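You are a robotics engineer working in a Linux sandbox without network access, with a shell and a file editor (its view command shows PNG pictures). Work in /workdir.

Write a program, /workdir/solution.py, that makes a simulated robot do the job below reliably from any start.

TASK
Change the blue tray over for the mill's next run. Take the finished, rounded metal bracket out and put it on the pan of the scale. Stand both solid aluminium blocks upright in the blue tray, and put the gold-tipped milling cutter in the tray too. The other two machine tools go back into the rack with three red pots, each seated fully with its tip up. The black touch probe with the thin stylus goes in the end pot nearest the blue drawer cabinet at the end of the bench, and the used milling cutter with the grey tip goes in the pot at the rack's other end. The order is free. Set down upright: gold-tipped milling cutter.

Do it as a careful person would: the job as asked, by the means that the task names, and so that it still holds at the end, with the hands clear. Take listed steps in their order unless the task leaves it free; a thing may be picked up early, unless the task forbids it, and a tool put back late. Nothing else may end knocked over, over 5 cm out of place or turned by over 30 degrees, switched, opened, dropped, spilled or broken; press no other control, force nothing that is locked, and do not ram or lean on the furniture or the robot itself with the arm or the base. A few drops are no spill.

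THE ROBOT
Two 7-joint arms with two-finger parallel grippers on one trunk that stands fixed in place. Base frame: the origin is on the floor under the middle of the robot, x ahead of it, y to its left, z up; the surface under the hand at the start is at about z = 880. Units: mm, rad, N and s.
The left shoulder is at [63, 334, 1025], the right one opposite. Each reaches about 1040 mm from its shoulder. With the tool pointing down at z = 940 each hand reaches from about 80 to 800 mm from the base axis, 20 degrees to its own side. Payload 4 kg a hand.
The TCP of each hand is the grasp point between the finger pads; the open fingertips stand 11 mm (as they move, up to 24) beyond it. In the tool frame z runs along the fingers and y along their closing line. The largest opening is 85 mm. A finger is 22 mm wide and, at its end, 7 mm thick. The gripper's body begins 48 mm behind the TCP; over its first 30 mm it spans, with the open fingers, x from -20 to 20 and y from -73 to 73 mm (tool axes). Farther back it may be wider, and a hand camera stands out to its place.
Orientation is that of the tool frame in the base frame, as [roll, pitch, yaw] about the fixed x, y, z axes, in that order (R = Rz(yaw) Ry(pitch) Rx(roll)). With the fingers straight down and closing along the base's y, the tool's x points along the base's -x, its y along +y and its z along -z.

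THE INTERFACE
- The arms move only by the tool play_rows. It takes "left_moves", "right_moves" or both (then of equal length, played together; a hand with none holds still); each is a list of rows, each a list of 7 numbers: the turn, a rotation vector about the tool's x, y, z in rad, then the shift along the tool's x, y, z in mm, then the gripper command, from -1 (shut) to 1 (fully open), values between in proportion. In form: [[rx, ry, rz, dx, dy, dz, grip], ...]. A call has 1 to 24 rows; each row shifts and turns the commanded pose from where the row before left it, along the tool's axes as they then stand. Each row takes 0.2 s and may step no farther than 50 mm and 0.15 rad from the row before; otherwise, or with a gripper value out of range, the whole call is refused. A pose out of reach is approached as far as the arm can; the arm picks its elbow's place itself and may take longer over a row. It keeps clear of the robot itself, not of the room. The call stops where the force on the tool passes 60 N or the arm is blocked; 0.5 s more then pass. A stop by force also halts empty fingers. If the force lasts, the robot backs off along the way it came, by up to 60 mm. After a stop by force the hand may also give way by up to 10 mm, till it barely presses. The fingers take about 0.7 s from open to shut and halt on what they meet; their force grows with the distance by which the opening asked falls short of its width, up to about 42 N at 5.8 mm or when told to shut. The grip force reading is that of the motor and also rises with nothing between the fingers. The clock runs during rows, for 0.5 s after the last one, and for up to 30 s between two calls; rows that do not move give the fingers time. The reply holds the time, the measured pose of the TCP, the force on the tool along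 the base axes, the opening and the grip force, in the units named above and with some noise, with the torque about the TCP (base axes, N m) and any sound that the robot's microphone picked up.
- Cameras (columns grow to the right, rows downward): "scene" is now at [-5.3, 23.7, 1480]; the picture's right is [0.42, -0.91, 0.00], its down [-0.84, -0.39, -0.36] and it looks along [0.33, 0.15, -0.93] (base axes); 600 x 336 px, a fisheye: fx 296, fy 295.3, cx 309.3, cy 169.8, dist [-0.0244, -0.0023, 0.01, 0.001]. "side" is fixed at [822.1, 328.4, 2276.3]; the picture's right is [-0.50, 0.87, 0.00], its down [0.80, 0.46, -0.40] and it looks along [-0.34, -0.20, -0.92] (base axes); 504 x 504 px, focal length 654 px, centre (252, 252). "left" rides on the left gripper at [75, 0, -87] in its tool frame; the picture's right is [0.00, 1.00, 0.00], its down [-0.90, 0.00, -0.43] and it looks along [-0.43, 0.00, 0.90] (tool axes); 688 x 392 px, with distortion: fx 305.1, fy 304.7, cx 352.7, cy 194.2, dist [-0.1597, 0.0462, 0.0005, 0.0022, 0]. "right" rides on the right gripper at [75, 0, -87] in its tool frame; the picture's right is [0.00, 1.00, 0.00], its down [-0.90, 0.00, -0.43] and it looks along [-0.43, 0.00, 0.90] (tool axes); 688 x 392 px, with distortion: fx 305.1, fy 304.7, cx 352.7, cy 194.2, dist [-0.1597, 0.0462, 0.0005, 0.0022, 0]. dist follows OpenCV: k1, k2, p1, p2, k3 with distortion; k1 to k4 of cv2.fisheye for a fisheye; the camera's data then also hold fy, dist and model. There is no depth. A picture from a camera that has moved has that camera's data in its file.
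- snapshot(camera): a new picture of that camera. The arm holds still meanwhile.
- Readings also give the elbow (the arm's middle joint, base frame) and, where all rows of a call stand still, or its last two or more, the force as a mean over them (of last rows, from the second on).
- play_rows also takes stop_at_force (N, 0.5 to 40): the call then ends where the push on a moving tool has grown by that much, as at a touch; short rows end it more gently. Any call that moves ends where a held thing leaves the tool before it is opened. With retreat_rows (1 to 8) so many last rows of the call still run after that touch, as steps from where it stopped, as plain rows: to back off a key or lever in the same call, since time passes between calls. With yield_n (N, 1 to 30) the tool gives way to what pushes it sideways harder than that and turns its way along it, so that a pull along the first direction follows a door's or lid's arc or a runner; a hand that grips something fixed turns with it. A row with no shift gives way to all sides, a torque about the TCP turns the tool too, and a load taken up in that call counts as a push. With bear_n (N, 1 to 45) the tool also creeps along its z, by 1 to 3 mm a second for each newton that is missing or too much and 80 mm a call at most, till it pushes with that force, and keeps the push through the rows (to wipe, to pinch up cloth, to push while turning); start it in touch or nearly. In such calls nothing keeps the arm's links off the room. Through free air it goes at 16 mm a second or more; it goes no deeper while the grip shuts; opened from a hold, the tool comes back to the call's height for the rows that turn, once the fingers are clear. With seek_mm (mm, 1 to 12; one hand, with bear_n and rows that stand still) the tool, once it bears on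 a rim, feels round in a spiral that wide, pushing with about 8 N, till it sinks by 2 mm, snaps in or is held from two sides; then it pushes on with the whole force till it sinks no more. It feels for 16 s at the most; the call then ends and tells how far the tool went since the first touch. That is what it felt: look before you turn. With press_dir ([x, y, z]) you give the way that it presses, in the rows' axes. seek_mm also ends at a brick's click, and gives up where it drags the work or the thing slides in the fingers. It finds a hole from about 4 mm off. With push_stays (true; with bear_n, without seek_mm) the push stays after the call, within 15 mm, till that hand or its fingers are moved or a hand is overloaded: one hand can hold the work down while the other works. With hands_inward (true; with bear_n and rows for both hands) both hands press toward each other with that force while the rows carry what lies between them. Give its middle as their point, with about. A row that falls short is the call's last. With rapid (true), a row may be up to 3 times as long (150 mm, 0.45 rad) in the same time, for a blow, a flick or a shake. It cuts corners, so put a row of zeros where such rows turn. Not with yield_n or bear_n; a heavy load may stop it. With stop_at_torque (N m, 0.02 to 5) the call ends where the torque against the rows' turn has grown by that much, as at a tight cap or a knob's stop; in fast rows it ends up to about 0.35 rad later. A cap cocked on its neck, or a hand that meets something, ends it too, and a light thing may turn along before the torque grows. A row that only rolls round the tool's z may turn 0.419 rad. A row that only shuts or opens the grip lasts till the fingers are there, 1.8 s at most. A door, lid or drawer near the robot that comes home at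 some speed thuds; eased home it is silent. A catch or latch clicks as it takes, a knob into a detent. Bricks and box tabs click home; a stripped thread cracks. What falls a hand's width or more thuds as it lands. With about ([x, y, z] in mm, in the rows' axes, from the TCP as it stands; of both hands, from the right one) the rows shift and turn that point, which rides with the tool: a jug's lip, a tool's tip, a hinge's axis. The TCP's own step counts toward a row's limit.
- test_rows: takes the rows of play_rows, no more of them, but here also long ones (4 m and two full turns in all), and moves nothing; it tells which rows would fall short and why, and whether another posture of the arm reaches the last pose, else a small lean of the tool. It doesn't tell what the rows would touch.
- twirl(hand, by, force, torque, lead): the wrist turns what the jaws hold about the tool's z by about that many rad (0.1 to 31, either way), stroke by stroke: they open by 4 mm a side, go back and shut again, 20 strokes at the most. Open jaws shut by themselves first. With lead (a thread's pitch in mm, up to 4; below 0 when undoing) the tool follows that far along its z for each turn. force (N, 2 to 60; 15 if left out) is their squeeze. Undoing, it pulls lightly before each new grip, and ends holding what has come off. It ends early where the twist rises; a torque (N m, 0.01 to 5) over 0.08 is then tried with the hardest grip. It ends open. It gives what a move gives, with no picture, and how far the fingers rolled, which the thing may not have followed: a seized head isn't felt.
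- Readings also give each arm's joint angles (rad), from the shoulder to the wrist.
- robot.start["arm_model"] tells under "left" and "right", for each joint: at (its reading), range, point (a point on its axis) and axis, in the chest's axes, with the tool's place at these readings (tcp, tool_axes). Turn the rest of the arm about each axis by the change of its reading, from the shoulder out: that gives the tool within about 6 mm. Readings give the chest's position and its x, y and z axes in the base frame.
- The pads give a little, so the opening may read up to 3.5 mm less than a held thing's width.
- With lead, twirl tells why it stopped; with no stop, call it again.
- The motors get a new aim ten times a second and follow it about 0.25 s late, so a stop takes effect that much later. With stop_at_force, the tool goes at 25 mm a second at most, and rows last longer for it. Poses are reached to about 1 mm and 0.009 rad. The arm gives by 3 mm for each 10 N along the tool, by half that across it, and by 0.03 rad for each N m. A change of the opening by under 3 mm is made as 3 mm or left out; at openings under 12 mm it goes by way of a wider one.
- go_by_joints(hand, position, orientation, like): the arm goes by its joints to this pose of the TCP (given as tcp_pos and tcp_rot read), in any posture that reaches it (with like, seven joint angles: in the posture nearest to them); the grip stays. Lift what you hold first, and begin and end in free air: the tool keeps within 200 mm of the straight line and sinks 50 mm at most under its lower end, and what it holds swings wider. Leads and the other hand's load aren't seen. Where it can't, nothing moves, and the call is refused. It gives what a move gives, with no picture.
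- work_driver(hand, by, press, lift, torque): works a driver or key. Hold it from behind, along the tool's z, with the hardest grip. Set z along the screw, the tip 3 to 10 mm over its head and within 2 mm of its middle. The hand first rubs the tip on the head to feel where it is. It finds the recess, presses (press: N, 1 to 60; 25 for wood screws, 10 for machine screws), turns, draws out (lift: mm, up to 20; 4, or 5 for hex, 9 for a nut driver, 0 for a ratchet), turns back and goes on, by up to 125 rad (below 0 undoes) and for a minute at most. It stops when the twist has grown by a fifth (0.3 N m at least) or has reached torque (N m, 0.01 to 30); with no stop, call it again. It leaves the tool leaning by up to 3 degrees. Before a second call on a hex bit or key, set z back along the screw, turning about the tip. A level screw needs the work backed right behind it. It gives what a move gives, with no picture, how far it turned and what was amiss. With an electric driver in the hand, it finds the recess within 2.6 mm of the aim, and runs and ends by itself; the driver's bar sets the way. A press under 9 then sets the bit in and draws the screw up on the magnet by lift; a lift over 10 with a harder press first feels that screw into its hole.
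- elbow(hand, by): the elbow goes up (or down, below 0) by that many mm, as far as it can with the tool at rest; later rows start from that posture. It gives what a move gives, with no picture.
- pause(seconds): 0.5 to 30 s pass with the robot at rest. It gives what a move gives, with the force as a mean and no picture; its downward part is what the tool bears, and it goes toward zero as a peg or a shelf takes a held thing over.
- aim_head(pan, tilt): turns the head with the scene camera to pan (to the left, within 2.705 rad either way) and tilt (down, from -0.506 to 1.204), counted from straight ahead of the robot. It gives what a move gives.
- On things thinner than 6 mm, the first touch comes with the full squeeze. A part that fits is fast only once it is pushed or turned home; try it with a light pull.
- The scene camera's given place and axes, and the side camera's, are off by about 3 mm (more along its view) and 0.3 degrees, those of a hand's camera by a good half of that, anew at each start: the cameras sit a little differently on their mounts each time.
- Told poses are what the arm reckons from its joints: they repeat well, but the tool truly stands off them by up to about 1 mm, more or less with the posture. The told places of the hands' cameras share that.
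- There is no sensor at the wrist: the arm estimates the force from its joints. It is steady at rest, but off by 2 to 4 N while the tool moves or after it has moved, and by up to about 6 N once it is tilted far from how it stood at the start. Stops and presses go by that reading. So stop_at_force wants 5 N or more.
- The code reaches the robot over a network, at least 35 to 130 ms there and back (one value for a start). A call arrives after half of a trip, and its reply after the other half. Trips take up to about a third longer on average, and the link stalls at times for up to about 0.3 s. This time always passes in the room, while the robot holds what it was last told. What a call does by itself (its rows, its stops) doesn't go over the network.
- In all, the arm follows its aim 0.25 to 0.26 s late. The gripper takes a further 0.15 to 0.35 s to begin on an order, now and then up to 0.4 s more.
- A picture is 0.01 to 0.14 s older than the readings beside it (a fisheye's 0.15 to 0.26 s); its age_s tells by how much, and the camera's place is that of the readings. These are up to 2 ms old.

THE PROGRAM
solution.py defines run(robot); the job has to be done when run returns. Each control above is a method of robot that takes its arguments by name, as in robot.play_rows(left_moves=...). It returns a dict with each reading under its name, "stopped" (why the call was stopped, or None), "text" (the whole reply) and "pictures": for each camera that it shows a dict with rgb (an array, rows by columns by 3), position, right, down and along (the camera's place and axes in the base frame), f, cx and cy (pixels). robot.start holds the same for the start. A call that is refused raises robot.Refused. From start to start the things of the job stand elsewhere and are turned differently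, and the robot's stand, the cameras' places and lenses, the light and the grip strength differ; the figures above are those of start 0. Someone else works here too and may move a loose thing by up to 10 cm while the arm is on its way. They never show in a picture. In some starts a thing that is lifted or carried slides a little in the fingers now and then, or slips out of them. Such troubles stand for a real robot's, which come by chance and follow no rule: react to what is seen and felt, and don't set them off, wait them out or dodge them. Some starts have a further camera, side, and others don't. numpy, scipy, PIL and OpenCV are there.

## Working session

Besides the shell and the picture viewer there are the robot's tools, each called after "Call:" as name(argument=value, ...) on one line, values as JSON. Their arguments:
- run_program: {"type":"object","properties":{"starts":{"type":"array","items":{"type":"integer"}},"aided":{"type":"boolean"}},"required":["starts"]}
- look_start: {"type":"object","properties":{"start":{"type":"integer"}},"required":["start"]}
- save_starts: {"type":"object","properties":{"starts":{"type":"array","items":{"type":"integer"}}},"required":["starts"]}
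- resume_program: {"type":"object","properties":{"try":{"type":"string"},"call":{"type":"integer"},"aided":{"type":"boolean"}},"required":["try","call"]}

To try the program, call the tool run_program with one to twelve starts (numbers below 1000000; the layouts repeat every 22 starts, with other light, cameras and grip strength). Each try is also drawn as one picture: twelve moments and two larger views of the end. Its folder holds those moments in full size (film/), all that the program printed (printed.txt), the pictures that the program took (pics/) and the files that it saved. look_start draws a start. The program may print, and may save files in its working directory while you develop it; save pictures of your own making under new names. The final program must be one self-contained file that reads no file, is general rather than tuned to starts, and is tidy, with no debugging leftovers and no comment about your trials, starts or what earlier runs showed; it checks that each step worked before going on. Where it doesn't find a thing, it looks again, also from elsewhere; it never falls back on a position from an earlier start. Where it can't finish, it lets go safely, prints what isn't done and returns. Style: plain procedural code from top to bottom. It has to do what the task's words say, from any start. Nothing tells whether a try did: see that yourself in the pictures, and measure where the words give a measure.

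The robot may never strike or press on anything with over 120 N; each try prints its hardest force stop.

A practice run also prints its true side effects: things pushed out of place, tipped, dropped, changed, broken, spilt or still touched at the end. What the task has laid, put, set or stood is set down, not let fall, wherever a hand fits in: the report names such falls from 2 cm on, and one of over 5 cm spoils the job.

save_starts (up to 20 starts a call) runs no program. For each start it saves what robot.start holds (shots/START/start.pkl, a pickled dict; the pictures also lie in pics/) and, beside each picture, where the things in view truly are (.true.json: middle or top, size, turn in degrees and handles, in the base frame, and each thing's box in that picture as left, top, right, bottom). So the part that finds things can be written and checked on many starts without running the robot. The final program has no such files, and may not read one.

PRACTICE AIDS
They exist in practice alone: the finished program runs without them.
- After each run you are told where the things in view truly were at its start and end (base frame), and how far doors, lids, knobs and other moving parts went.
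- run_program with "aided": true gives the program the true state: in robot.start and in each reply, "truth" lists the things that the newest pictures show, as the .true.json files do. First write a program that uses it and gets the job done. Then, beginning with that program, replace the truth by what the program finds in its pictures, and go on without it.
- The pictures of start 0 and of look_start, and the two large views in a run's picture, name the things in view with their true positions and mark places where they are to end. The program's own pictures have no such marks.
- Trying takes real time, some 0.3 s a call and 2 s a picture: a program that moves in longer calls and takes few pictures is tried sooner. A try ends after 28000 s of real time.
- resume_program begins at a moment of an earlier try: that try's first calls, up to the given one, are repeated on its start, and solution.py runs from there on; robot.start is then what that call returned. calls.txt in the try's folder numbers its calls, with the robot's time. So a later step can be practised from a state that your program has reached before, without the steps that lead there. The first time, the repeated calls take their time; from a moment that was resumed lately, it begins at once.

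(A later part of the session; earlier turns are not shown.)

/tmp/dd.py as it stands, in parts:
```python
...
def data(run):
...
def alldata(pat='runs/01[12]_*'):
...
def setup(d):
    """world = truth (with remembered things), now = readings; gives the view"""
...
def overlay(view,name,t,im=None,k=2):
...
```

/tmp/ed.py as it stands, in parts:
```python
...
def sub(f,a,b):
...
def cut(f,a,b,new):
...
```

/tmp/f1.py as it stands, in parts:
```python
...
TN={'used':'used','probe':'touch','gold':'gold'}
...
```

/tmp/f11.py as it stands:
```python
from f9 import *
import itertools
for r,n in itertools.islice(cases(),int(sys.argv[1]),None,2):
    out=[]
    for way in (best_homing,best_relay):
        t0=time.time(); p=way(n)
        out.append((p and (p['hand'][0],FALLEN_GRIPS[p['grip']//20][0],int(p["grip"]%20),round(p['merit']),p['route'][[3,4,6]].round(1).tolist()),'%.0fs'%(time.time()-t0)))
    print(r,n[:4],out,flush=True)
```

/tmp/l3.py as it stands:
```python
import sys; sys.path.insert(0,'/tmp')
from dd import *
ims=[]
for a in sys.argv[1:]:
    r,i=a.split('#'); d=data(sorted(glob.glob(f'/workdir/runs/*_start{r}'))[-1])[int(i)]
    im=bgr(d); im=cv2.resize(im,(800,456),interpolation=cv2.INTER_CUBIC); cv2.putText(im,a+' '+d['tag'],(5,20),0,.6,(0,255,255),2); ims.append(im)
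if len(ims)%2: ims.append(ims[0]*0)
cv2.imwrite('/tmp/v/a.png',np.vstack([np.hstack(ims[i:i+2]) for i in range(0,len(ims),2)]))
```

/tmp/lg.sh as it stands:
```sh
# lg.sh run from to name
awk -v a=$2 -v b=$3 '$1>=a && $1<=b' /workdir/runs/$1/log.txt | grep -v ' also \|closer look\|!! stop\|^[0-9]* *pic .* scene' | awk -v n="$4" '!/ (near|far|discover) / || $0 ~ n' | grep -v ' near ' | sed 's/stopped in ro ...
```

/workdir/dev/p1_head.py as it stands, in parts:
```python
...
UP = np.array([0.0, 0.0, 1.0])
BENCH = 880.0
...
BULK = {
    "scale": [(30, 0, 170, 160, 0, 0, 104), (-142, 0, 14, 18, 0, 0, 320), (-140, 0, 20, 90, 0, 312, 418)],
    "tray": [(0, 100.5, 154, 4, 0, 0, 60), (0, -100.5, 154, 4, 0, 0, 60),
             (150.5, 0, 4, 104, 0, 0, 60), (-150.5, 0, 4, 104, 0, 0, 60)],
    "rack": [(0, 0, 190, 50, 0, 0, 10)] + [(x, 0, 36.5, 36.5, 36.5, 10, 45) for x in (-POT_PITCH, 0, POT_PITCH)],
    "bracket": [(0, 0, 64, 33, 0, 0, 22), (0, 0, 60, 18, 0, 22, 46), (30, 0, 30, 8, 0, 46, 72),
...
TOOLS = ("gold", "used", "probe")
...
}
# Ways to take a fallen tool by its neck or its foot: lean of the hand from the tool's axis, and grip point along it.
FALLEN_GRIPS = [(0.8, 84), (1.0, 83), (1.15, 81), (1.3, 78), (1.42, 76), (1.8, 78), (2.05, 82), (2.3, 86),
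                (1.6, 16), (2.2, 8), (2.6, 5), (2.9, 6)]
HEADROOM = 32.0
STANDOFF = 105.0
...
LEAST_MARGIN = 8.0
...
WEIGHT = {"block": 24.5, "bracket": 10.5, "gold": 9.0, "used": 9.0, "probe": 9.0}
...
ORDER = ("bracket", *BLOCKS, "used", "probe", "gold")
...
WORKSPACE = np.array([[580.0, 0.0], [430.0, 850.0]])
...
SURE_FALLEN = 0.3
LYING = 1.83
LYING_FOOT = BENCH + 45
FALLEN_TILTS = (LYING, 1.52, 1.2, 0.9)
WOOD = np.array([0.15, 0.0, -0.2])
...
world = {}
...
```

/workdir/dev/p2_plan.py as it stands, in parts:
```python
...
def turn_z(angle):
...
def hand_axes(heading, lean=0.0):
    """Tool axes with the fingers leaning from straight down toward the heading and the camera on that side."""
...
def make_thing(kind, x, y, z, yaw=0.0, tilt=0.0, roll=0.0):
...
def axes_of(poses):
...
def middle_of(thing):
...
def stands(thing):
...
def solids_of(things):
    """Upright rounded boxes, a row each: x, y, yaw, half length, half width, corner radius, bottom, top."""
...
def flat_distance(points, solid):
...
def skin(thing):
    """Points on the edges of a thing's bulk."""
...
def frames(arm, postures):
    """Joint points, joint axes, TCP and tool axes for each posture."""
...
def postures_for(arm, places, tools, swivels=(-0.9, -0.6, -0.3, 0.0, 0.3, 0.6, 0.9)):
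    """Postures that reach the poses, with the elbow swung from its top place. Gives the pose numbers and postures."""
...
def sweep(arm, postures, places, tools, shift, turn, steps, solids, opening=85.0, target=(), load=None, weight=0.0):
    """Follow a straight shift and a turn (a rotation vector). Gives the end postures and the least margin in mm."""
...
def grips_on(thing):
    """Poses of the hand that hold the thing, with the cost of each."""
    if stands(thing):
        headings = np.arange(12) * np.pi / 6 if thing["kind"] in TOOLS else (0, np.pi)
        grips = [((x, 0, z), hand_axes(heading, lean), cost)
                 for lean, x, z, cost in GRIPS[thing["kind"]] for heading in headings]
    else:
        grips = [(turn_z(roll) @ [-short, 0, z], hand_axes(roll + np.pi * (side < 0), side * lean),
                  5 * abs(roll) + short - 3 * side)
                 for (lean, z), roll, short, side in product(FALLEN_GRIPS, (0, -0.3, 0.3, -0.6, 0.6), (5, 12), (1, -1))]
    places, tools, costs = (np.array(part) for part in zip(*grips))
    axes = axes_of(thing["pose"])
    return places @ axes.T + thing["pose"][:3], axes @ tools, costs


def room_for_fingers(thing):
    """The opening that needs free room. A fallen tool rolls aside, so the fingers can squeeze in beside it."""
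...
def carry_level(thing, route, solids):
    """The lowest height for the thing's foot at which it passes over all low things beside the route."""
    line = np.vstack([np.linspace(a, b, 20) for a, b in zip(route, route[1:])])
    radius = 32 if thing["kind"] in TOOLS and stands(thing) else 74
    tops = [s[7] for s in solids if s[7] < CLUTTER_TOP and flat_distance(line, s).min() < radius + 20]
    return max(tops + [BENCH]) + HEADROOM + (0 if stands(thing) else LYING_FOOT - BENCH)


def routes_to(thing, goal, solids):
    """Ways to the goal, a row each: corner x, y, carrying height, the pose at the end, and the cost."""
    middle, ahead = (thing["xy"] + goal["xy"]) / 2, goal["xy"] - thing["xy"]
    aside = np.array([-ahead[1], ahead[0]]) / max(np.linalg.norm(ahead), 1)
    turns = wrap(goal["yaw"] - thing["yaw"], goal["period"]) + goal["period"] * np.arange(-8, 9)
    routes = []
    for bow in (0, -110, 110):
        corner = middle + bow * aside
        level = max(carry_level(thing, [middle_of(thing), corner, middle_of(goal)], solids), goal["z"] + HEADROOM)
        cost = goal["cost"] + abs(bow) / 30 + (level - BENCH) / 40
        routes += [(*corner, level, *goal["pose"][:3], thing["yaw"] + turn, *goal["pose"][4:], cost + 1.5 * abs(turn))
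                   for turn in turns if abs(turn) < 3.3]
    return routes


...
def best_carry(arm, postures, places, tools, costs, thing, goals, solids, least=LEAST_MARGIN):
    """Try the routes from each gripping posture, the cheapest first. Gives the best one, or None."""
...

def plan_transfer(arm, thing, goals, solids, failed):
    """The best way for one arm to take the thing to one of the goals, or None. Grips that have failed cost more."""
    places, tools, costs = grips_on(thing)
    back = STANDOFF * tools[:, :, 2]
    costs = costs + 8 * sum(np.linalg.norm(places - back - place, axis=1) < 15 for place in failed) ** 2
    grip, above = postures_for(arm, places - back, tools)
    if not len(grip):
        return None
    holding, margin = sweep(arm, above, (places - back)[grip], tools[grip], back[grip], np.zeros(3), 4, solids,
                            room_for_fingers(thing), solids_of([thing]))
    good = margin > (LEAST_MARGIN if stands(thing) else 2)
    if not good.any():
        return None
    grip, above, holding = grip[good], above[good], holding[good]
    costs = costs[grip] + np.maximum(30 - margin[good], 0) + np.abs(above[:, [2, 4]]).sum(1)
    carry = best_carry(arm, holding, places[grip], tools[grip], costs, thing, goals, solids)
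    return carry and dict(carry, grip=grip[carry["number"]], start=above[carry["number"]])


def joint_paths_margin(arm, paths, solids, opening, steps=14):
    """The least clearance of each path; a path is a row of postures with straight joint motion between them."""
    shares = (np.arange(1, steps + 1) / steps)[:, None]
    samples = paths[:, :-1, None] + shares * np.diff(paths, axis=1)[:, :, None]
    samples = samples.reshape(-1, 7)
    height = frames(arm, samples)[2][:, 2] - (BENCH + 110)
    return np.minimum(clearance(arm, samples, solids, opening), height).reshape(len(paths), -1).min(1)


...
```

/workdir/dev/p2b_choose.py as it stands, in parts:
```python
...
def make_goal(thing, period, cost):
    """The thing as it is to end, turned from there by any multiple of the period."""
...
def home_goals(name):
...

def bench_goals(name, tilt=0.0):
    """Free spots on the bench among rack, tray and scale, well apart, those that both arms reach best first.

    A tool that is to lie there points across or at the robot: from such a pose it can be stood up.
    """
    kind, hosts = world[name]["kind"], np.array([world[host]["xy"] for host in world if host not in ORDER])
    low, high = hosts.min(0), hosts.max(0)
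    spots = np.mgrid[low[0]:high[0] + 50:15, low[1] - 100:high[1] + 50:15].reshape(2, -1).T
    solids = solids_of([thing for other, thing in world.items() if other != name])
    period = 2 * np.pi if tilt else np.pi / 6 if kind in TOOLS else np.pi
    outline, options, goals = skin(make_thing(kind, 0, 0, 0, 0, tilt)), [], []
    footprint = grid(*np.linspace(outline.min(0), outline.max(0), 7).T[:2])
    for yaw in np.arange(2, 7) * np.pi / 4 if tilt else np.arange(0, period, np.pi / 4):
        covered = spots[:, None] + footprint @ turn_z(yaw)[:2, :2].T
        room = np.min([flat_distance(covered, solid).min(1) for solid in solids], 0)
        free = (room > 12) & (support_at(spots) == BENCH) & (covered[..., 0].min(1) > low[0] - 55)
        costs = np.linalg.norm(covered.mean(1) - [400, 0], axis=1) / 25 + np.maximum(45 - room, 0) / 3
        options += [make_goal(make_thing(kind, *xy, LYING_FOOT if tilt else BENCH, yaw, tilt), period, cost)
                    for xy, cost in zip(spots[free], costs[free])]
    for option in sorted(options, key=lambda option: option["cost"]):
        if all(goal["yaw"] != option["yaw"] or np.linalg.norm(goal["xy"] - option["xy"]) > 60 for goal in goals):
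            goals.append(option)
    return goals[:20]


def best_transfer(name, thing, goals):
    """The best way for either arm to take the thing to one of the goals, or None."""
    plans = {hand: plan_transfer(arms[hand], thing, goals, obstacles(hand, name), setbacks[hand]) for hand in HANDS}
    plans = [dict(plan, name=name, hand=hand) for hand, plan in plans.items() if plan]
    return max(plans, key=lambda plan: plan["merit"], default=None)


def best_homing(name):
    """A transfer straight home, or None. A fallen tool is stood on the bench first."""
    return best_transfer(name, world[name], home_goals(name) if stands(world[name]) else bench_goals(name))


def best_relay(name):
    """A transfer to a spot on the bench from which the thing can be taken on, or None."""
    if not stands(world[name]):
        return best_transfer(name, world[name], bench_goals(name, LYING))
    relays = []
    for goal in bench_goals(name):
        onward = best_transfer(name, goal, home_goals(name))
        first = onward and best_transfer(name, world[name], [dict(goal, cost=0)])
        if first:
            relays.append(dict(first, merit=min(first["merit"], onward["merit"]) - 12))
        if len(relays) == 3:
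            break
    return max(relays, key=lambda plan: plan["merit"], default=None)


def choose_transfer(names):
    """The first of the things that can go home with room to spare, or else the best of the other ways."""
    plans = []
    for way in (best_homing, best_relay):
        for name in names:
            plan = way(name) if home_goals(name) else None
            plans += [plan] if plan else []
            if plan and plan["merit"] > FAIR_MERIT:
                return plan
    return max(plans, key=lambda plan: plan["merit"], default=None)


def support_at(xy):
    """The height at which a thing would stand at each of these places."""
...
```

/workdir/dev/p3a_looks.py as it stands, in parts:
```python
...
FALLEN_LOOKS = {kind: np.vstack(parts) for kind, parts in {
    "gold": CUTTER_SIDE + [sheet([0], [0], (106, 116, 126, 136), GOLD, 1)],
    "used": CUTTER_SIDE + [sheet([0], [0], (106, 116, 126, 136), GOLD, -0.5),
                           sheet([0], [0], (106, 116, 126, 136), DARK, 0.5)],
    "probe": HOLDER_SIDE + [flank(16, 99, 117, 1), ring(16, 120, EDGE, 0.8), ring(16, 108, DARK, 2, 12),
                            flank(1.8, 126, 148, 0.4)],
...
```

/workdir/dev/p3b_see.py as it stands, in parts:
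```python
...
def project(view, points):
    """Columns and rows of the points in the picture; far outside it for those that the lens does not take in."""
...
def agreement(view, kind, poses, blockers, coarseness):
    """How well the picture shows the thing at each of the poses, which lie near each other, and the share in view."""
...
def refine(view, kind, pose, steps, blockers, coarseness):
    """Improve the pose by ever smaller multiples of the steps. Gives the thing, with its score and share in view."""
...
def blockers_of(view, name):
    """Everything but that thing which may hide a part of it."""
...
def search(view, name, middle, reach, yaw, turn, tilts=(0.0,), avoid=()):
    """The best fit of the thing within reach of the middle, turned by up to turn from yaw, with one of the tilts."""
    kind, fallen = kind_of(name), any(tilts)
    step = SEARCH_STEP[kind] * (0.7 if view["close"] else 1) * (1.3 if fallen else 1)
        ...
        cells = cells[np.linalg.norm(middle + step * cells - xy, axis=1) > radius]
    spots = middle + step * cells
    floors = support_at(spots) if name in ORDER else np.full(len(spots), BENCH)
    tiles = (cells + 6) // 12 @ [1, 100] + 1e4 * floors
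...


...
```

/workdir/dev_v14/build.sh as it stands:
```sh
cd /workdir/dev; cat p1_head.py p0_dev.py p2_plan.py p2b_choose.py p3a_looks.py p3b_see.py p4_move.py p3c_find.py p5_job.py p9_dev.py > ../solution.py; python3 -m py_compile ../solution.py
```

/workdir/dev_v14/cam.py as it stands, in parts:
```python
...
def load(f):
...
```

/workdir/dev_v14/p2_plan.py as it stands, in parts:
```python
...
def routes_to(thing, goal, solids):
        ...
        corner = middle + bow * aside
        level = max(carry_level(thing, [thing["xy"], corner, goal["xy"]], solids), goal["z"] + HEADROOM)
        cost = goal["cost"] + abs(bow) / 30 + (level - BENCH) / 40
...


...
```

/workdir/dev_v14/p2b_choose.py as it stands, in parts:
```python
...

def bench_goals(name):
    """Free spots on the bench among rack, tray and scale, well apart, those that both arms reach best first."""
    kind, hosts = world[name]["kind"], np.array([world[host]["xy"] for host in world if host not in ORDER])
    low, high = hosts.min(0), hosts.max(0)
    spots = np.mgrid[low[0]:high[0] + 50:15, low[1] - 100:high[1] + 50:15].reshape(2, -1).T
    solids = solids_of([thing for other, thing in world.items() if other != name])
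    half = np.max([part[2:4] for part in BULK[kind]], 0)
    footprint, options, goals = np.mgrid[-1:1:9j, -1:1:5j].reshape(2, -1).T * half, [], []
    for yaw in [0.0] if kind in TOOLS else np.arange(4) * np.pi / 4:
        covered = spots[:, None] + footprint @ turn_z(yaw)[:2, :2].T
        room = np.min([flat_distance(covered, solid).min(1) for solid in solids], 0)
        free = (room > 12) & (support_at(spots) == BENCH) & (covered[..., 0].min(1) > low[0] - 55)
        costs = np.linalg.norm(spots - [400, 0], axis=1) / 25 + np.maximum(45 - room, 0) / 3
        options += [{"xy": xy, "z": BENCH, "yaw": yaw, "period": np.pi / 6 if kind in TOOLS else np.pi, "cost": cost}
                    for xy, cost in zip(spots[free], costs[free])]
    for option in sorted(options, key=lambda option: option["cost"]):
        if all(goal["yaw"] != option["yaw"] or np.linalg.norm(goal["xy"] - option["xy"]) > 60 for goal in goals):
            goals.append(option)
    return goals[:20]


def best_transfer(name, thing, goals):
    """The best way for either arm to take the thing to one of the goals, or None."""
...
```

```bash
sh /tmp/lg.sh 017_start223 438 580 probe | cut -c1-125; echo; sh /tmp/lg.sh 017_start226 307 600 probe | cut -c1-125;  echo; sh /tmp/lg.sh 017_start225 627 780 probe | cut -c1-125
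```

```text
438 pic 25 left find_fallen probe
438 !! fallen probe score 0.39 share 0.95 [455.7 54.87 903.23 -2.95 0.99 0. ] err [63.7 13.87 30.23]
463 == probe right lean ((0.8, 84), np.int64(4)) [355.27 107.85 1057. 254.84 160.83 880. -3.67 0. 0. 16.46] merit -1
485 pic 26 right look_closely probe
485 far probe score 0.34 share 1.00 [449.52 50.75 902.41 -2.96 0.93 0. ] err [57.52 9.75 29.41]
506 down [386.3 38. 956.9] F [0.9, 0.5, 3.3] w 53.1 0.0 
507 shut [386.1 38.5 957.3] F [2.4, 2.8, 4.9] w 42.9 35.6 
511 move [386.1 38.2 1112. ] F [0.0, 2.3, -6.8] w 42.3 35.1 
513 move [319.1 111.5 1133.3] F [1.4, 0.6, -6.4] w 42.3 35.0 
515 move [259.9 156.8 1141.2] F [1.8, 1.4, -6.9] w 42.3 35.1 
515 pic 27 right look_at_load probe
515 load probe score 0.31 share 0.96 [263. 151.47 1033.33 2.31 0. 0. ] err [4. -5.53 -6.67]
515 tip probe score -0.43 share 1.00 [269.14 149.12 1033.34 2.31 0.05 -0.02] err [10.14 -7.88 -6.66]
518 move [250.4 166.5 1007.9] F [1.3, 1.1, -5.0] w 42.3 35.3 
519 move [251.7 166. 1008.4] F [0.9, 1.2, -5.2] w 42.3 35.0 
524 open [251.5 166.6 972.3] F [1.3, 2.2, 2.9] w 63.9 0.1 
528 pic 28 right look_closely probe
528 far probe score 0.31 share 1.00 [258.81 149.44 880. 2.31 0. 0. ] err [7.81 -13.56 10. ]
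539 far probe score 0.32 share 1.00 [118.9 289.59 880. 2.31 0. 0. ] err [-132.1 126.59 10. ]
539 discover probe score 0.32 share 1.00 [269.58 153.74 880. 0. 0. 0. ] err [18.58 -9.26 10. ]
552 pic 30 left look_closely probe
552 far probe score 0.29 share 1.00 [257.97 153.77 880. 2.31 0. 0. ] err [6.97 -9.23 10. ]
571 pic 31 left find_fallen probe
571 !! fallen probe score 0.35 share 1.00 [223.05 199.6 892.39 -0.93 0.57 0. ] err [-27.95 36.6 22.39]

307 pic 23 right find_fallen probe
307 !! fallen probe score 0.45 share 1.00 [349.25 -52.51 909.48 -2.36 1.51 0. ] err [57.25 55.49 40.48]
335 == probe right lean ((1.6, 16), np.int64(1)) [437.09 -175.85 1112. 524.92 -299.2 925. -1.57 1.83 0. 29.24] merit -28
376 pic 24 right look_closely probe
376 far probe score 0.48 share 1.00 [349.49 -52.51 910.42 -2.36 1.54 0. ] err [57.49 55.49 41.42]
398 down [338.5 -63.9 916. ] F [0.1, 1.0, 4.0] w 53.5 1.3 
400 shut [339. -64.2 917.2] F [0.5, -0.2, 6.1] w 42.8 38.5 
404 move [339.4 -63.7 1117.6] F [-0.3, 1.6, -7.2] w 42.8 38.6 
406 move [432.1 -192.4 1116.3] F [-1.6, 1.7, -7.9] w 42.8 38.8 
408 move [525.3 -316.1 1114.3] F [-0.9, 0.1, -7.4] w 42.8 38.8 
413 move [526.7 -316.1 947.6] F [0.4, 1.8, -5.7] w 42.8 39.1 
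414 move [525.8 -315.7 946. ] F [0.7, 1.3, -5.3] w 42.8 39.3 
419 open [526.4 -315.9 926.2] F [-0.2, 0.2, 1.0] w 64.3 0.1 
423 pic 25 right look_closely probe
423 far probe score 0.23 share 0.97 [513.47 -382.88 903.25 1.64 1.34 0. ] err [0.47 -5.88 58.25]
452 pic 27 right look_closely probe
452 far probe score 0.25 share 0.98 [516.29 -385.09 902.61 1.66 1.32 0. ] err [3.29 -8.09 57.61]
480 pic 28 right find_fallen probe
480 !! fallen probe score 0.53 share 1.00 [508.02 -301.94 921.91 -1.49 1.78 0. ] err [-4.98 75.06 76.91]
500 == probe right lean ((1.6, 16), np.int64(0)) [475.61 64. 1061. 239.92 345.8 925. -1.57 1.83 0. 20.98] merit 2
534 pic 29 right look_closely probe
534 far probe score 0.48 share 0.94 [506.81 -303.04 919.92 -1.49 1.74 0. ] err [-6.19 73.96 74.92]
554 down [507.3 -319.8 922.5] F [0.4, 0.7, 1.2] w 53.2 0.1 
556 shut [509.6 -319.9 924.3] F [2.3, 2.7, 3.3] w 43.2 38.4 
560 move [508.5 -320.3 1064.1] F [0.1, 0.7, -7.6] w 43.2 38.4 
563 move [476.2 47. 1063.3] F [0.0, -0.8, -7.4] w 43.2 38.4 
567 move [243.7 329.7 1063.7] F [-0.5, 0.4, -8.6] w 43.2 38.6 
570 move [241.5 327.7 947.5] F [0.1, 0.6, -6.7] w 43.2 38.6 
571 move [241.7 329. 949.1] F [0.4, 0.3, -6.9] w 43.2 38.3 
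576 open [242.1 328.1 925. ] F [0.5, -0.9, 1.2] w 64.3 0.0 
580 pic 30 right look_closely probe
580 far probe score 0.33 share 0.36 [364.58 299.73 911.81 1.6 1.58 0. ] err [125.58 28.73 65.81]

627 pic 32 right find_fallen probe
627 !! fallen probe score 0.56 share 1.00 [401.2 -197.44 921.75 1.63 1.78 0. ] err [6.2 -78.44 75.75]
649 == probe right lean ((2.2, 8), np.int64(0)) [395.87 -199.26 1017. 390.54 -201.09 925. 1.57 1.83 0. 11.31] merit 15
689 pic 33 right look_closely probe
689 far probe score 0.53 share 1.00 [400.92 -195.59 921.83 1.63 1.78 0. ] err [5.92 -76.59 75.83]
710 down [400. -187.7 925.6] F [0.6, -1.1, 0.5] w 53.2 0.1 
711 shut [400. -187.7 925.7] F [-1.5, -1.5, 0.7] w 42.9 27.0 
714 move [399.4 -187. 1019.9] F [0.3, 1.3, -10.2] w 42.6 27.2 
715 move [395.6 -190. 1020.6] F [0.6, 1.8, -9.5] w 42.6 26.9 
715 move [389.5 -193. 1020.9] F [1.0, 0.2, -8.4] w 42.6 27.7 
717 move [390.3 -194. 948. ] F [0.7, -1.3, -4.8] w 42.2 26.3 
718 move [389.6 -192.3 948.4] F [-1.2, -0.8, -5.8] w 42.2 26.2 
723 open [390. -192.1 922.3] F [0.7, 0.2, -0.7] w 64.2 0.0 
727 pic 34 right look_closely probe
727 far probe score 0.23 share 1.00 [391.82 -113.41 903.52 -1.45 1.34 0. ] err [-0.18 6.59 58.52]
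758 pic 36 right look_closely tray
773 pic 37 right look_closely probe
773 far probe score 0.25 share 0.67 [270.06 -75.22 912.73 -1.32 1.03 0. ] err [-121.94 44.78 67.73]
```

```bash
cd /workdir/runs; grep -B1 'fallen used' 017_start22[35]/log.txt | grep pic; grep -A1 'look_closely used' 017_start223/log.txt | tail -3 | cut -c1-120; sh /tmp/lg.sh 017_start223 191 300 used | cut -c1-125; python3 /tmp/l3.py 223#11 225#11 223#27 223#31
```

```text
017_start223/log.txt:191   pic 12 left find_fallen used
017_start225/log.txt:188   pic 12 left find_fallen used
017_start225/log.txt:224   pic 13 left find_fallen used
017_start225/log.txt:256   pic 14 left find_fallen used
--
300   pic 17 left look_closely used
300      also tray score 0.73 share 0.63 [469.71   2.1  880.     1.61   0.     0.  ] err [-0.29  0.1   0.  ]
191 pic 12 left find_fallen used
191 !! fallen used score 0.30 share 1.00 [802.49 72.86 902.05 -3. 1.28 0. ] err [12.49 2.86 51.05]
215 == used right lean ((0.8, 84), np.int64(4)) [527.94 116.68 1057. 253.38 160.5 880. -3.67 0. 0. 16.28] merit -2
236 pic 13 right look_closely used
236 far used score 0.41 share 1.00 [796.45 71.12 901.73 -2.99 1.24 0. ] err [6.45 1.12 50.73]
254 down [720.4 58.8 932.6] F [2.3, 1.9, 2.1] w 53.1 0.0 
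256 shut [720.4 58.1 932.7] F [1.5, 1.8, 1.3] w 42.0 35.7 
260 move [720.7 58.8 1087.8] F [0.1, 1.1, -8.4] w 41.7 34.9 
263 move [481. 123.4 1128.2] F [0.8, 2.2, -8.2] w 41.7 35.1 
266 move [256. 155.8 1140.4] F [0.4, 2.2, -5.5] w 41.7 34.9 
266 pic 14 right look_at_load used
266 load used score 0.60 share 0.94 [251.86 159.13 1036.21 2.31 0. 0. ] err [11.86 -12.87 52.21]
266 tip used score 0.17 share 1.00 [256.38 157.53 1036.22 2.31 0.04 -0.03] err [16.38 -14.47 52.22]
269 move [263. 157.9 1022.2] F [7.0, -5.4, 31.8] w 42.0 35.5 
270 move [258.4 155. 1010.1] F [8.1, -11.9, 43.8] w 43.2 35.5 
273 open [258.7 156. 1009.7] F [1.2, 2.1, 1.4] w 63.6 0.1 
277 pic 15 right look_closely used
277 far used score 0.42 share 1.00 [118.51 50.23 880. 2.32 0. 0. ] err [-189.49 -101.77 34. ]
287 far used score 0.36 share 1.00 [92.53 172.57 880. 2.32 0. 0. ] err [-215.47 20.57 34. ]
287 discover used score 0.40 share 0.37 [643.73 593.37 880. 0. 0. 0. ] err [335.73 441.37 34. ]
300 pic 17 left look_closely used
300 far used score 0.43 share 1.00 [-2.49 12.98 880. 2.32 0. 0. ] err [-310.49 -139.02 34. ]
```

```bash
python3 /tmp/l3.py 223#12 225#12 223#14 223#27 223#15 223#17
```

```text
(no output)
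```

View /tmp/v/a.png

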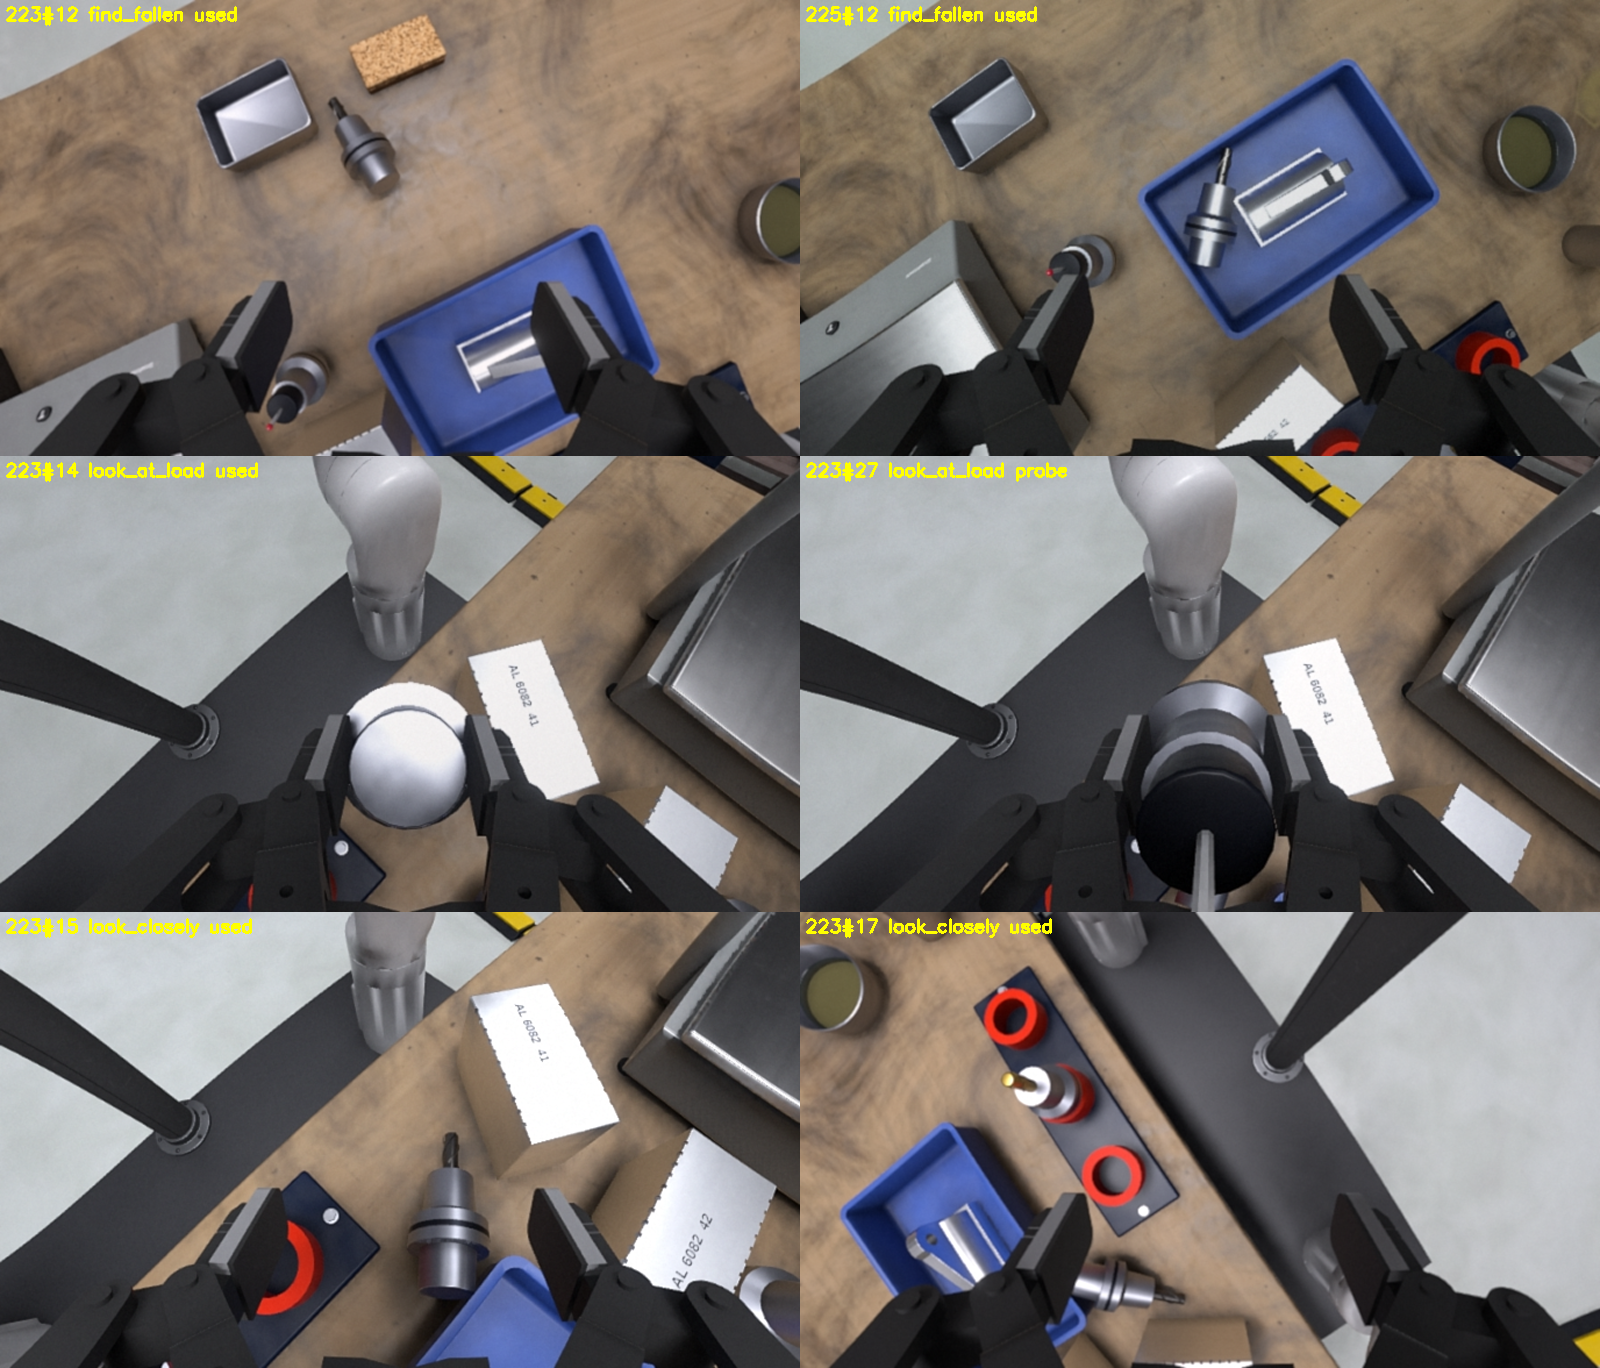

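```bash
cd /tmp; cat > e25.py <<'E'
from ed import *
cut('p1_head.py','# Ways to take a fallen','HEADROOM','''FALLEN_GRIP = 85.0
HOIST = 110.0
HANGING_TILT = 0.55
''')
sub('p1_head.py','LYING = 1.83\nLYING_FOOT = BENCH + 45\nFALLEN_TILTS = (LYING, 1.52, 1.2, 0.9)','FALLEN_TILTS = (1.83, 1.52, 1.2, 0.9, 0.6)')
cut('p2_plan.py','''        grips = [(turn_z(roll) @''','    places, tools, costs = (np','''        grips = [(turn_z(roll) @ [-short, 0, FALLEN_GRIP], hand_axes(roll, max(thing["pose"][4] + lean, 0.62)),
                  short + 5 * abs(roll) + 15 * abs(lean - 0.3))
                 for lean, roll, short in product((0.3, 0.5, 0.1, -0.1), (0, -0.3, 0.3, -0.6, 0.6), (3, 10))]
''')
sub('p2_plan.py','''    radius = 32 if thing["kind"] in TOOLS and stands(thing) else 74
''','''    radius = 32 if thing["kind"] in TOOLS and stands(thing) else 74
''')
sub('p2_plan.py','+ HEADROOM + (0 if stands(thing) else LYING_FOOT - BENCH)','+ HEADROOM + thing["z"] - skin(thing)[:, 2].min()')
sub('p2_plan.py','[middle_of(thing), corner, middle_of(goal)]','[thing["xy"], corner, goal["xy"]]')
sub('p2_plan.py','''*goal["pose"][:3], thing["yaw"] + turn, *goal["pose"][4:], cost + 1.5 * abs(turn))''','''*goal["pose"][:3], thing["yaw"] + turn, 0, 0, cost + 1.5 * abs(turn))''')
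cut('p2_plan.py','def plan_transfer','def joint_paths_margin','''def best_hoist(arm, postures, costs, thing, solids):
    """The gripping posture from which the hand best goes straight up with the thing, or None."""
    _, _, places, tools = frames(arm, postures)
    margins = sweep(arm, postures, places, tools, HOIST * UP, np.zeros(3), 3, solids, room_for_fingers(thing),
                    weight=WEIGHT[thing["kind"]])[1]
    merits = np.where(margins > LEAST_MARGIN, np.minimum(margins, 30) - costs, -np.inf)
    return {"number": merits.argmax(), "route": None, "merit": merits.max()} if np.isfinite(merits.max()) else None


def plan_transfer(arm, thing, goals, solids, failed):
    """The best way for one arm to take the thing to one of the goals, or None. Grips that have failed cost more.

    A fallen tool swings in the fingers, so for that only the lift is planned.
    """
    places, tools, costs = grips_on(thing)
    back = STANDOFF * tools[:, :, 2]
    costs = costs + 8 * sum(np.linalg.norm(places - back - place, axis=1) < 15 for place in failed) ** 2
    grip, above = postures_for(arm, places - back, tools)
    if not len(grip):
        return None
    holding, margin = sweep(arm, above, (places - back)[grip], tools[grip], back[grip], np.zeros(3), 4, solids,
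                            room_for_fingers(thing), solids_of([thing]))
    good = margin > (LEAST_MARGIN if stands(thing) else 0)
    if not good.any():
        return None
    grip, above, holding = grip[good], above[good], holding[good]
    costs = costs[grip] + np.maximum(30 - margin[good], 0) + np.abs(above[:, [2, 4]]).sum(1)
    if stands(thing):
        carry = best_carry(arm, holding, places[grip], tools[grip], costs, thing, goals, solids)
    else:
        carry = best_hoist(arm, holding, costs, thing, solids)
    return carry and dict(carry, grip=grip[carry["number"]], start=above[carry["number"]])


''')
cut('p2b_choose.py','def bench_goals','def best_transfer','''def bench_goals(name):
    """Free spots on the bench among rack, tray and scale, well apart, those that both arms reach best first."""
    kind, hosts = world[name]["kind"], np.array([world[host]["xy"] for host in world if host not in ORDER])
    low, high = hosts.min(0), hosts.max(0)
    spots = np.mgrid[low[0]:high[0] + 50:15, low[1] - 100:high[1] + 50:15].reshape(2, -1).T
    solids = solids_of([thing for other, thing in world.items() if other != name])
    half, period = np.max([part[2:4] for part in BULK[kind]], 0), np.pi / 6 if kind in TOOLS else np.pi
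    footprint, options, goals = np.mgrid[-1:1:9j, -1:1:5j].reshape(2, -1).T * half, [], []
    for yaw in np.arange(0, period, np.pi / 4):
        covered = spots[:, None] + footprint @ turn_z(yaw)[:2, :2].T
        room = np.min([flat_distance(covered, solid).min(1) for solid in solids], 0)
        free = (room > 12) & (support_at(spots) == BENCH) & (covered[..., 0].min(1) > low[0] - 55)
        costs = np.linalg.norm(spots - [400, 0], axis=1) / 25 + np.maximum(45 - room, 0) / 3
        options += [make_goal(make_thing(kind, *xy, BENCH, yaw), period, cost)
                    for xy, cost in zip(spots[free], costs[free])]
    for option in sorted(options, key=lambda option: option["cost"]):
        if all(goal["yaw"] != option["yaw"] or np.linalg.norm(goal["xy"] - option["xy"]) > 60 for goal in goals):
            goals.append(option)
    return goals[:20]


''')
cut('p2b_choose.py','def best_homing','def choose_transfer','''def best_homing(name):
    return best_transfer(name, world[name], home_goals(name))


def best_relay(name):
    """A transfer to a spot on the bench from which the thing can be taken home, or None."""
    relays = []
    for goal in bench_goals(name) if stands(world[name]) else []:
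        onward = best_transfer(name, goal, home_goals(name))
        first = onward and best_transfer(name, world[name], [dict(goal, cost=0)])
        if first:
            relays.append(dict(first, merit=min(first["merit"], onward["merit"]) - 12))
        if len(relays) == 3:
            break
    return max(relays, key=lambda plan: plan["merit"], default=None)


''')
sub('p3b_see.py','''    spots = middle + step * cells
''','''    cells = cells[(np.abs(middle + step * cells - WORKSPACE[0]) <= WORKSPACE[1]).all(1)]
    spots = middle + step * cells
''')
E
python3 e25.py; sed -i 's/(best_homing,best_relay)/(best_homing,)/; s/FALLEN_GRIPS\[p\[.grip.\]\/\/20\]\[0\],int(p\["grip"\]%20)/np.unravel_index(p["grip"],(4,5,2)).__str__().replace("np.int64","")/; s/,p\[.route.\]\[\[3,4,6\]\].round(1).tolist()//' f11.py;  (python3 f11.py 0 > o0.txt 2>&1 &  python3 f11.py 1 > o1.txt 2>&1; wait); cat o0.txt o1.txt; cat f7.py; python3 - <<'E'
import sys; sys.path.insert(0,'/tmp')
from dd import *
d=data('/workdir/runs/017_start223')[12]
print([t for t in d['truth'] if t['name'].startswith('used')])
E
```

```text
220 used [(None, '0s')]
220 gold [(('l', '((0), (0), (1))', -6), '0s')]
221 prob [(('l', '((3), (0), (0))', 4), '0s')]
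222 used [(('r', '((1), (2), (0))', -5), '0s')]
223 prob [(None, '0s')]
225 used [(('r', '((0), (2), (1))', -27), '0s')]
225 gold [(None, '0s')]
226 prob [(('r', '((0), (3), (0))', -7), '0s')]
227 prob [(('l', '((0), (0), (0))', 8), '0s')]
234 prob [(None, '0s')]
220 prob [(('l', '((3), (4), (1))', -25), '0s')]
221 used [(('r', '((0), (0), (0))', 0), '0s')]
221 gold [(('r', '((0), (0), (0))', 27), '1s')]
222 gold [(('r', '((0), (0), (0))', -15), '0s')]
223 gold [(('r', '((0), (0), (0))', 5), '0s')]
225 prob [(('l', '((1), (0), (0))', 4), '0s')]
226 used [(None, '0s')]
226 gold [(('r', '((0), (0), (1))', -8), '0s')]
228 used [(None, '0s')]
import sys; sys.path.insert(0,'/tmp')
from f1 import *
import time
TP=pickle.load(open('/tmp/TP.pkl','rb'))
L=[x for x in fallen() if x[0]['cam']!='scene'][int(sys.argv[1])::2]
for d,n,t in L:
    view,W=setup(d); T=make_thing(n,*TP[d['run'],n])
    for m in TOOLS:
        if (d['run'],m) in TP and m in world and abs(world[m]['pose'][4])>.1: world[m]=make_thing(m,*TP[d['run'],m])
    world[n]=T; t0=time.time()
    near=search_round(view,n,10,.06)
    f=search(view,n,middle_of(T)+[25,-20],60,0,np.pi,FALLEN_TILTS); t1=time.time()
    g=search(view,n,middle_of(T)+view['axes'][:2,0]*170,60,0,np.pi,FALLEN_TILTS)
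    mid=lambda f:f['pose'][:3]+axes_of(f['pose'])@[0,0,80]
    ang=lambda f:np.arccos(np.clip(axes_of(f['pose'])[:,2]@axes_of(T['pose'])[:,2],-1,1))
    print(d['run'][9:],n,t['tilt'],'near %.2f'%near['score'],'| far %.2f'%f['score'],'err %.0f %.2f'%(np.linalg.norm(mid(f)-mid(T)),ang(f)),'| false %.2f sh %.2f'%(g['score'],g['share']),'%.0fs'%(t1-t0),flush=True)
[{'name': 'used milling cutter', 'centre': [790.0, 70.0, 906.0], 'size': [63.0, 63.0, 142.0], 'yaw': -137.0, 'tilt': 106, 'foot_top_z': [851.0, 961.0]}]
```

```bash
cd /tmp; cat > f14.py <<'E'
import sys; sys.path.insert(0,'/tmp')
from f1 import *
import os,time
def build():
    out=[]
    for d in alldata('runs/01[5-9]_*')+alldata('runs/02*'):
        w=d['tag'].split()
        if d['cam']=='scene' or w[0] not in('run','find_fallen','look_closely') or w[-1] not in TOOLS: continue
        n=w[-1]; t=[t for t in d['truth'] if t['name'].startswith(TN[n])]
        if not t or t[0].get('tilt',0)<25: continue
        t=t[0]; view,W=setup(d); world.pop(n,None); tilt=np.radians(t['tilt']); half=t['size'][2]/2
        c,r=project(view,np.array(t['centre']))
        if not(90<c<600 and 50<r<260): continue
        V=dict(view,looks=FALLEN_LOOKS); B=blockers_of(view,n); fits=[]
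        for y in np.arange(0,6.28,.1):
            p=np.array([0,0,0,y,tilt,0.]); p[:3]=t['centre']-axes_of(p)[:,2]*half
            fits.append((agreement(V,n,p[None],B,3)[0][0],y,p))
        p=max(fits)[2]; f=refine(V,n,p,np.diag([2,2,2,.04,.0,0])[[0,1,2,3]],B,2)
        if f['share']>.7 and not any(o['run']==d['run'] and o['n']==n and np.linalg.norm(np.array(o['d']['pic']['position'])-d['pic']['position'])<60 for o in out): out.append(dict(d=d,run=d['run'],n=n,pose=f['pose'],score=f['score']))
    pickle.dump(out,open('/tmp/FP.pkl','wb'))
if sys.argv[1]=='b': build(); sys.exit()
L=pickle.load(open('/tmp/FP.pkl','rb'))[int(sys.argv[1])::2]; res=[]
for o in L:
    n=o['n']; view,W=setup(o['d']); world.pop(n,None); T=make_thing(n,*o['pose']); t0=time.time()
    f=search(view,n,middle_of(T)+[25,-20],70,0,np.pi,FALLEN_TILTS); t1=time.time()
    mid=lambda f:f['pose'][:3]+axes_of(f['pose'])@[0,0,80]
    ang=lambda f:np.arccos(np.clip(axes_of(f['pose'])[:,2]@axes_of(T['pose'])[:,2],-1,1))
    V=dict(view,looks=FALLEN_LOOKS); ts=refine(V,n,T['pose'],np.diag([2,2,2,.04,.04,0])[:5],blockers_of(view,n),2)['score']
    e=np.linalg.norm(mid(f)-mid(T)); res.append((ts,f['score'],e,ang(f),t1-t0))
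    if e>7 or ang(f)>.2 or f['score']<.36: print(o['run'][:3],o['run'][9:],n,o['d']['tag'][:6],'tilt %.2f true %.2f | found %.2f err %.0f %.2f'%(o['pose'][4],ts,f['score'],e,ang(f)),flush=True)
print(len(res),np.median(res,0))
E
export OMP_NUM_THREADS=1; python3 f14.py b; (timeout 500 python3 f14.py 0 > o0.txt 2>&1 &  timeout 500 python3 f14.py 1 > o1.txt 2>&1; wait); cat o0.txt o1.txt
```

```text
015 221 gold look_c tilt 1.05 true 0.36 | found 0.35 err 7 0.06
015 226 used run us tilt 1.85 true 0.34 | found 0.34 err 3 0.02
015 226 gold run go tilt 1.50 true 0.36 | found 0.35 err 7 0.05
015 228 used run us tilt 1.50 true 0.30 | found 0.33 err 7 0.09
015 228 gold run go tilt 0.59 true 0.40 | found 0.27 err 17 0.41
017 221 probe look_c tilt 1.80 true 0.32 | found 0.32 err 1 0.01
017 221 probe look_c tilt 1.80 true 0.42 | found 0.42 err 7 0.03
015 221 gold run go tilt 1.05 true 0.29 | found 0.29 err 27 0.45
015 223 gold look_c tilt 1.85 true 0.34 | found 0.34 err 1 0.01
015 225 used look_c tilt 1.50 true 0.39 | found 0.41 err 56 1.21
015 225 gold look_c tilt 1.83 true 0.32 | found 0.32 err 1 0.03
015 226 used look_c tilt 1.85 true 0.33 | found 0.35 err 78 1.46
015 226 probe look_c tilt 1.27 true 0.37 | found 0.30 err 38 2.34
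015 228 used look_c tilt 1.50 true 0.32 | found 0.30 err 13 0.15
015 228 gold look_c tilt 0.59 true 0.49 | found 0.29 err 29 0.39
016 234 probe look_c tilt 1.80 true 0.40 | found 0.40 err 7 0.05
017 221 probe look_c tilt 1.80 true 0.41 | found 0.24 err 55 2.18
```

```bash
cd /tmp; cat > f15.py <<'E'
import sys; sys.path.insert(0,'/tmp')
from f1 import *
L=pickle.load(open('/tmp/FP.pkl','rb')); print(len(L),[sum(o['n']==n for o in L) for n in TOOLS])
ims=[]
for o in L[::2][:24]:
    n=o['n']; view,W=setup(o['d']); world.pop(n,None); T=make_thing(n,*o['pose']); V=dict(view,looks=FALLEN_LOOKS)
    m=T['pose'][:3]+axes_of(T['pose'])[:,2]*72; k=250/190*np.linalg.norm(m-view['position'])/view['f']
    c,r=project(view,m); im=cv2.resize(view['rgb'][:,:,::-1],None,fx=k,fy=k,interpolation=cv2.INTER_CUBIC)
    if len(ims)%3==0: im=overlay(V,n,T,im,k)
    c=int(c*k); r=int(r*k); im=cv2.copyMakeBorder(im,125,125,125,125,0)[r:r+250,c:c+250].copy()
    cv2.putText(im,'%s %s %.2f'%(o['run'][9:],n,o['score']),(3,14),0,.45,(0,255,255),1); ims.append(im)
while len(ims)%6: ims.append(ims[0]*0)
cv2.imwrite('/tmp/v/a.png',np.vstack([np.hstack(ims[i:i+6]) for i in range(0,len(ims),6)]))
E
python3 f15.py
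```

```text
80 [14, 19, 47]
```

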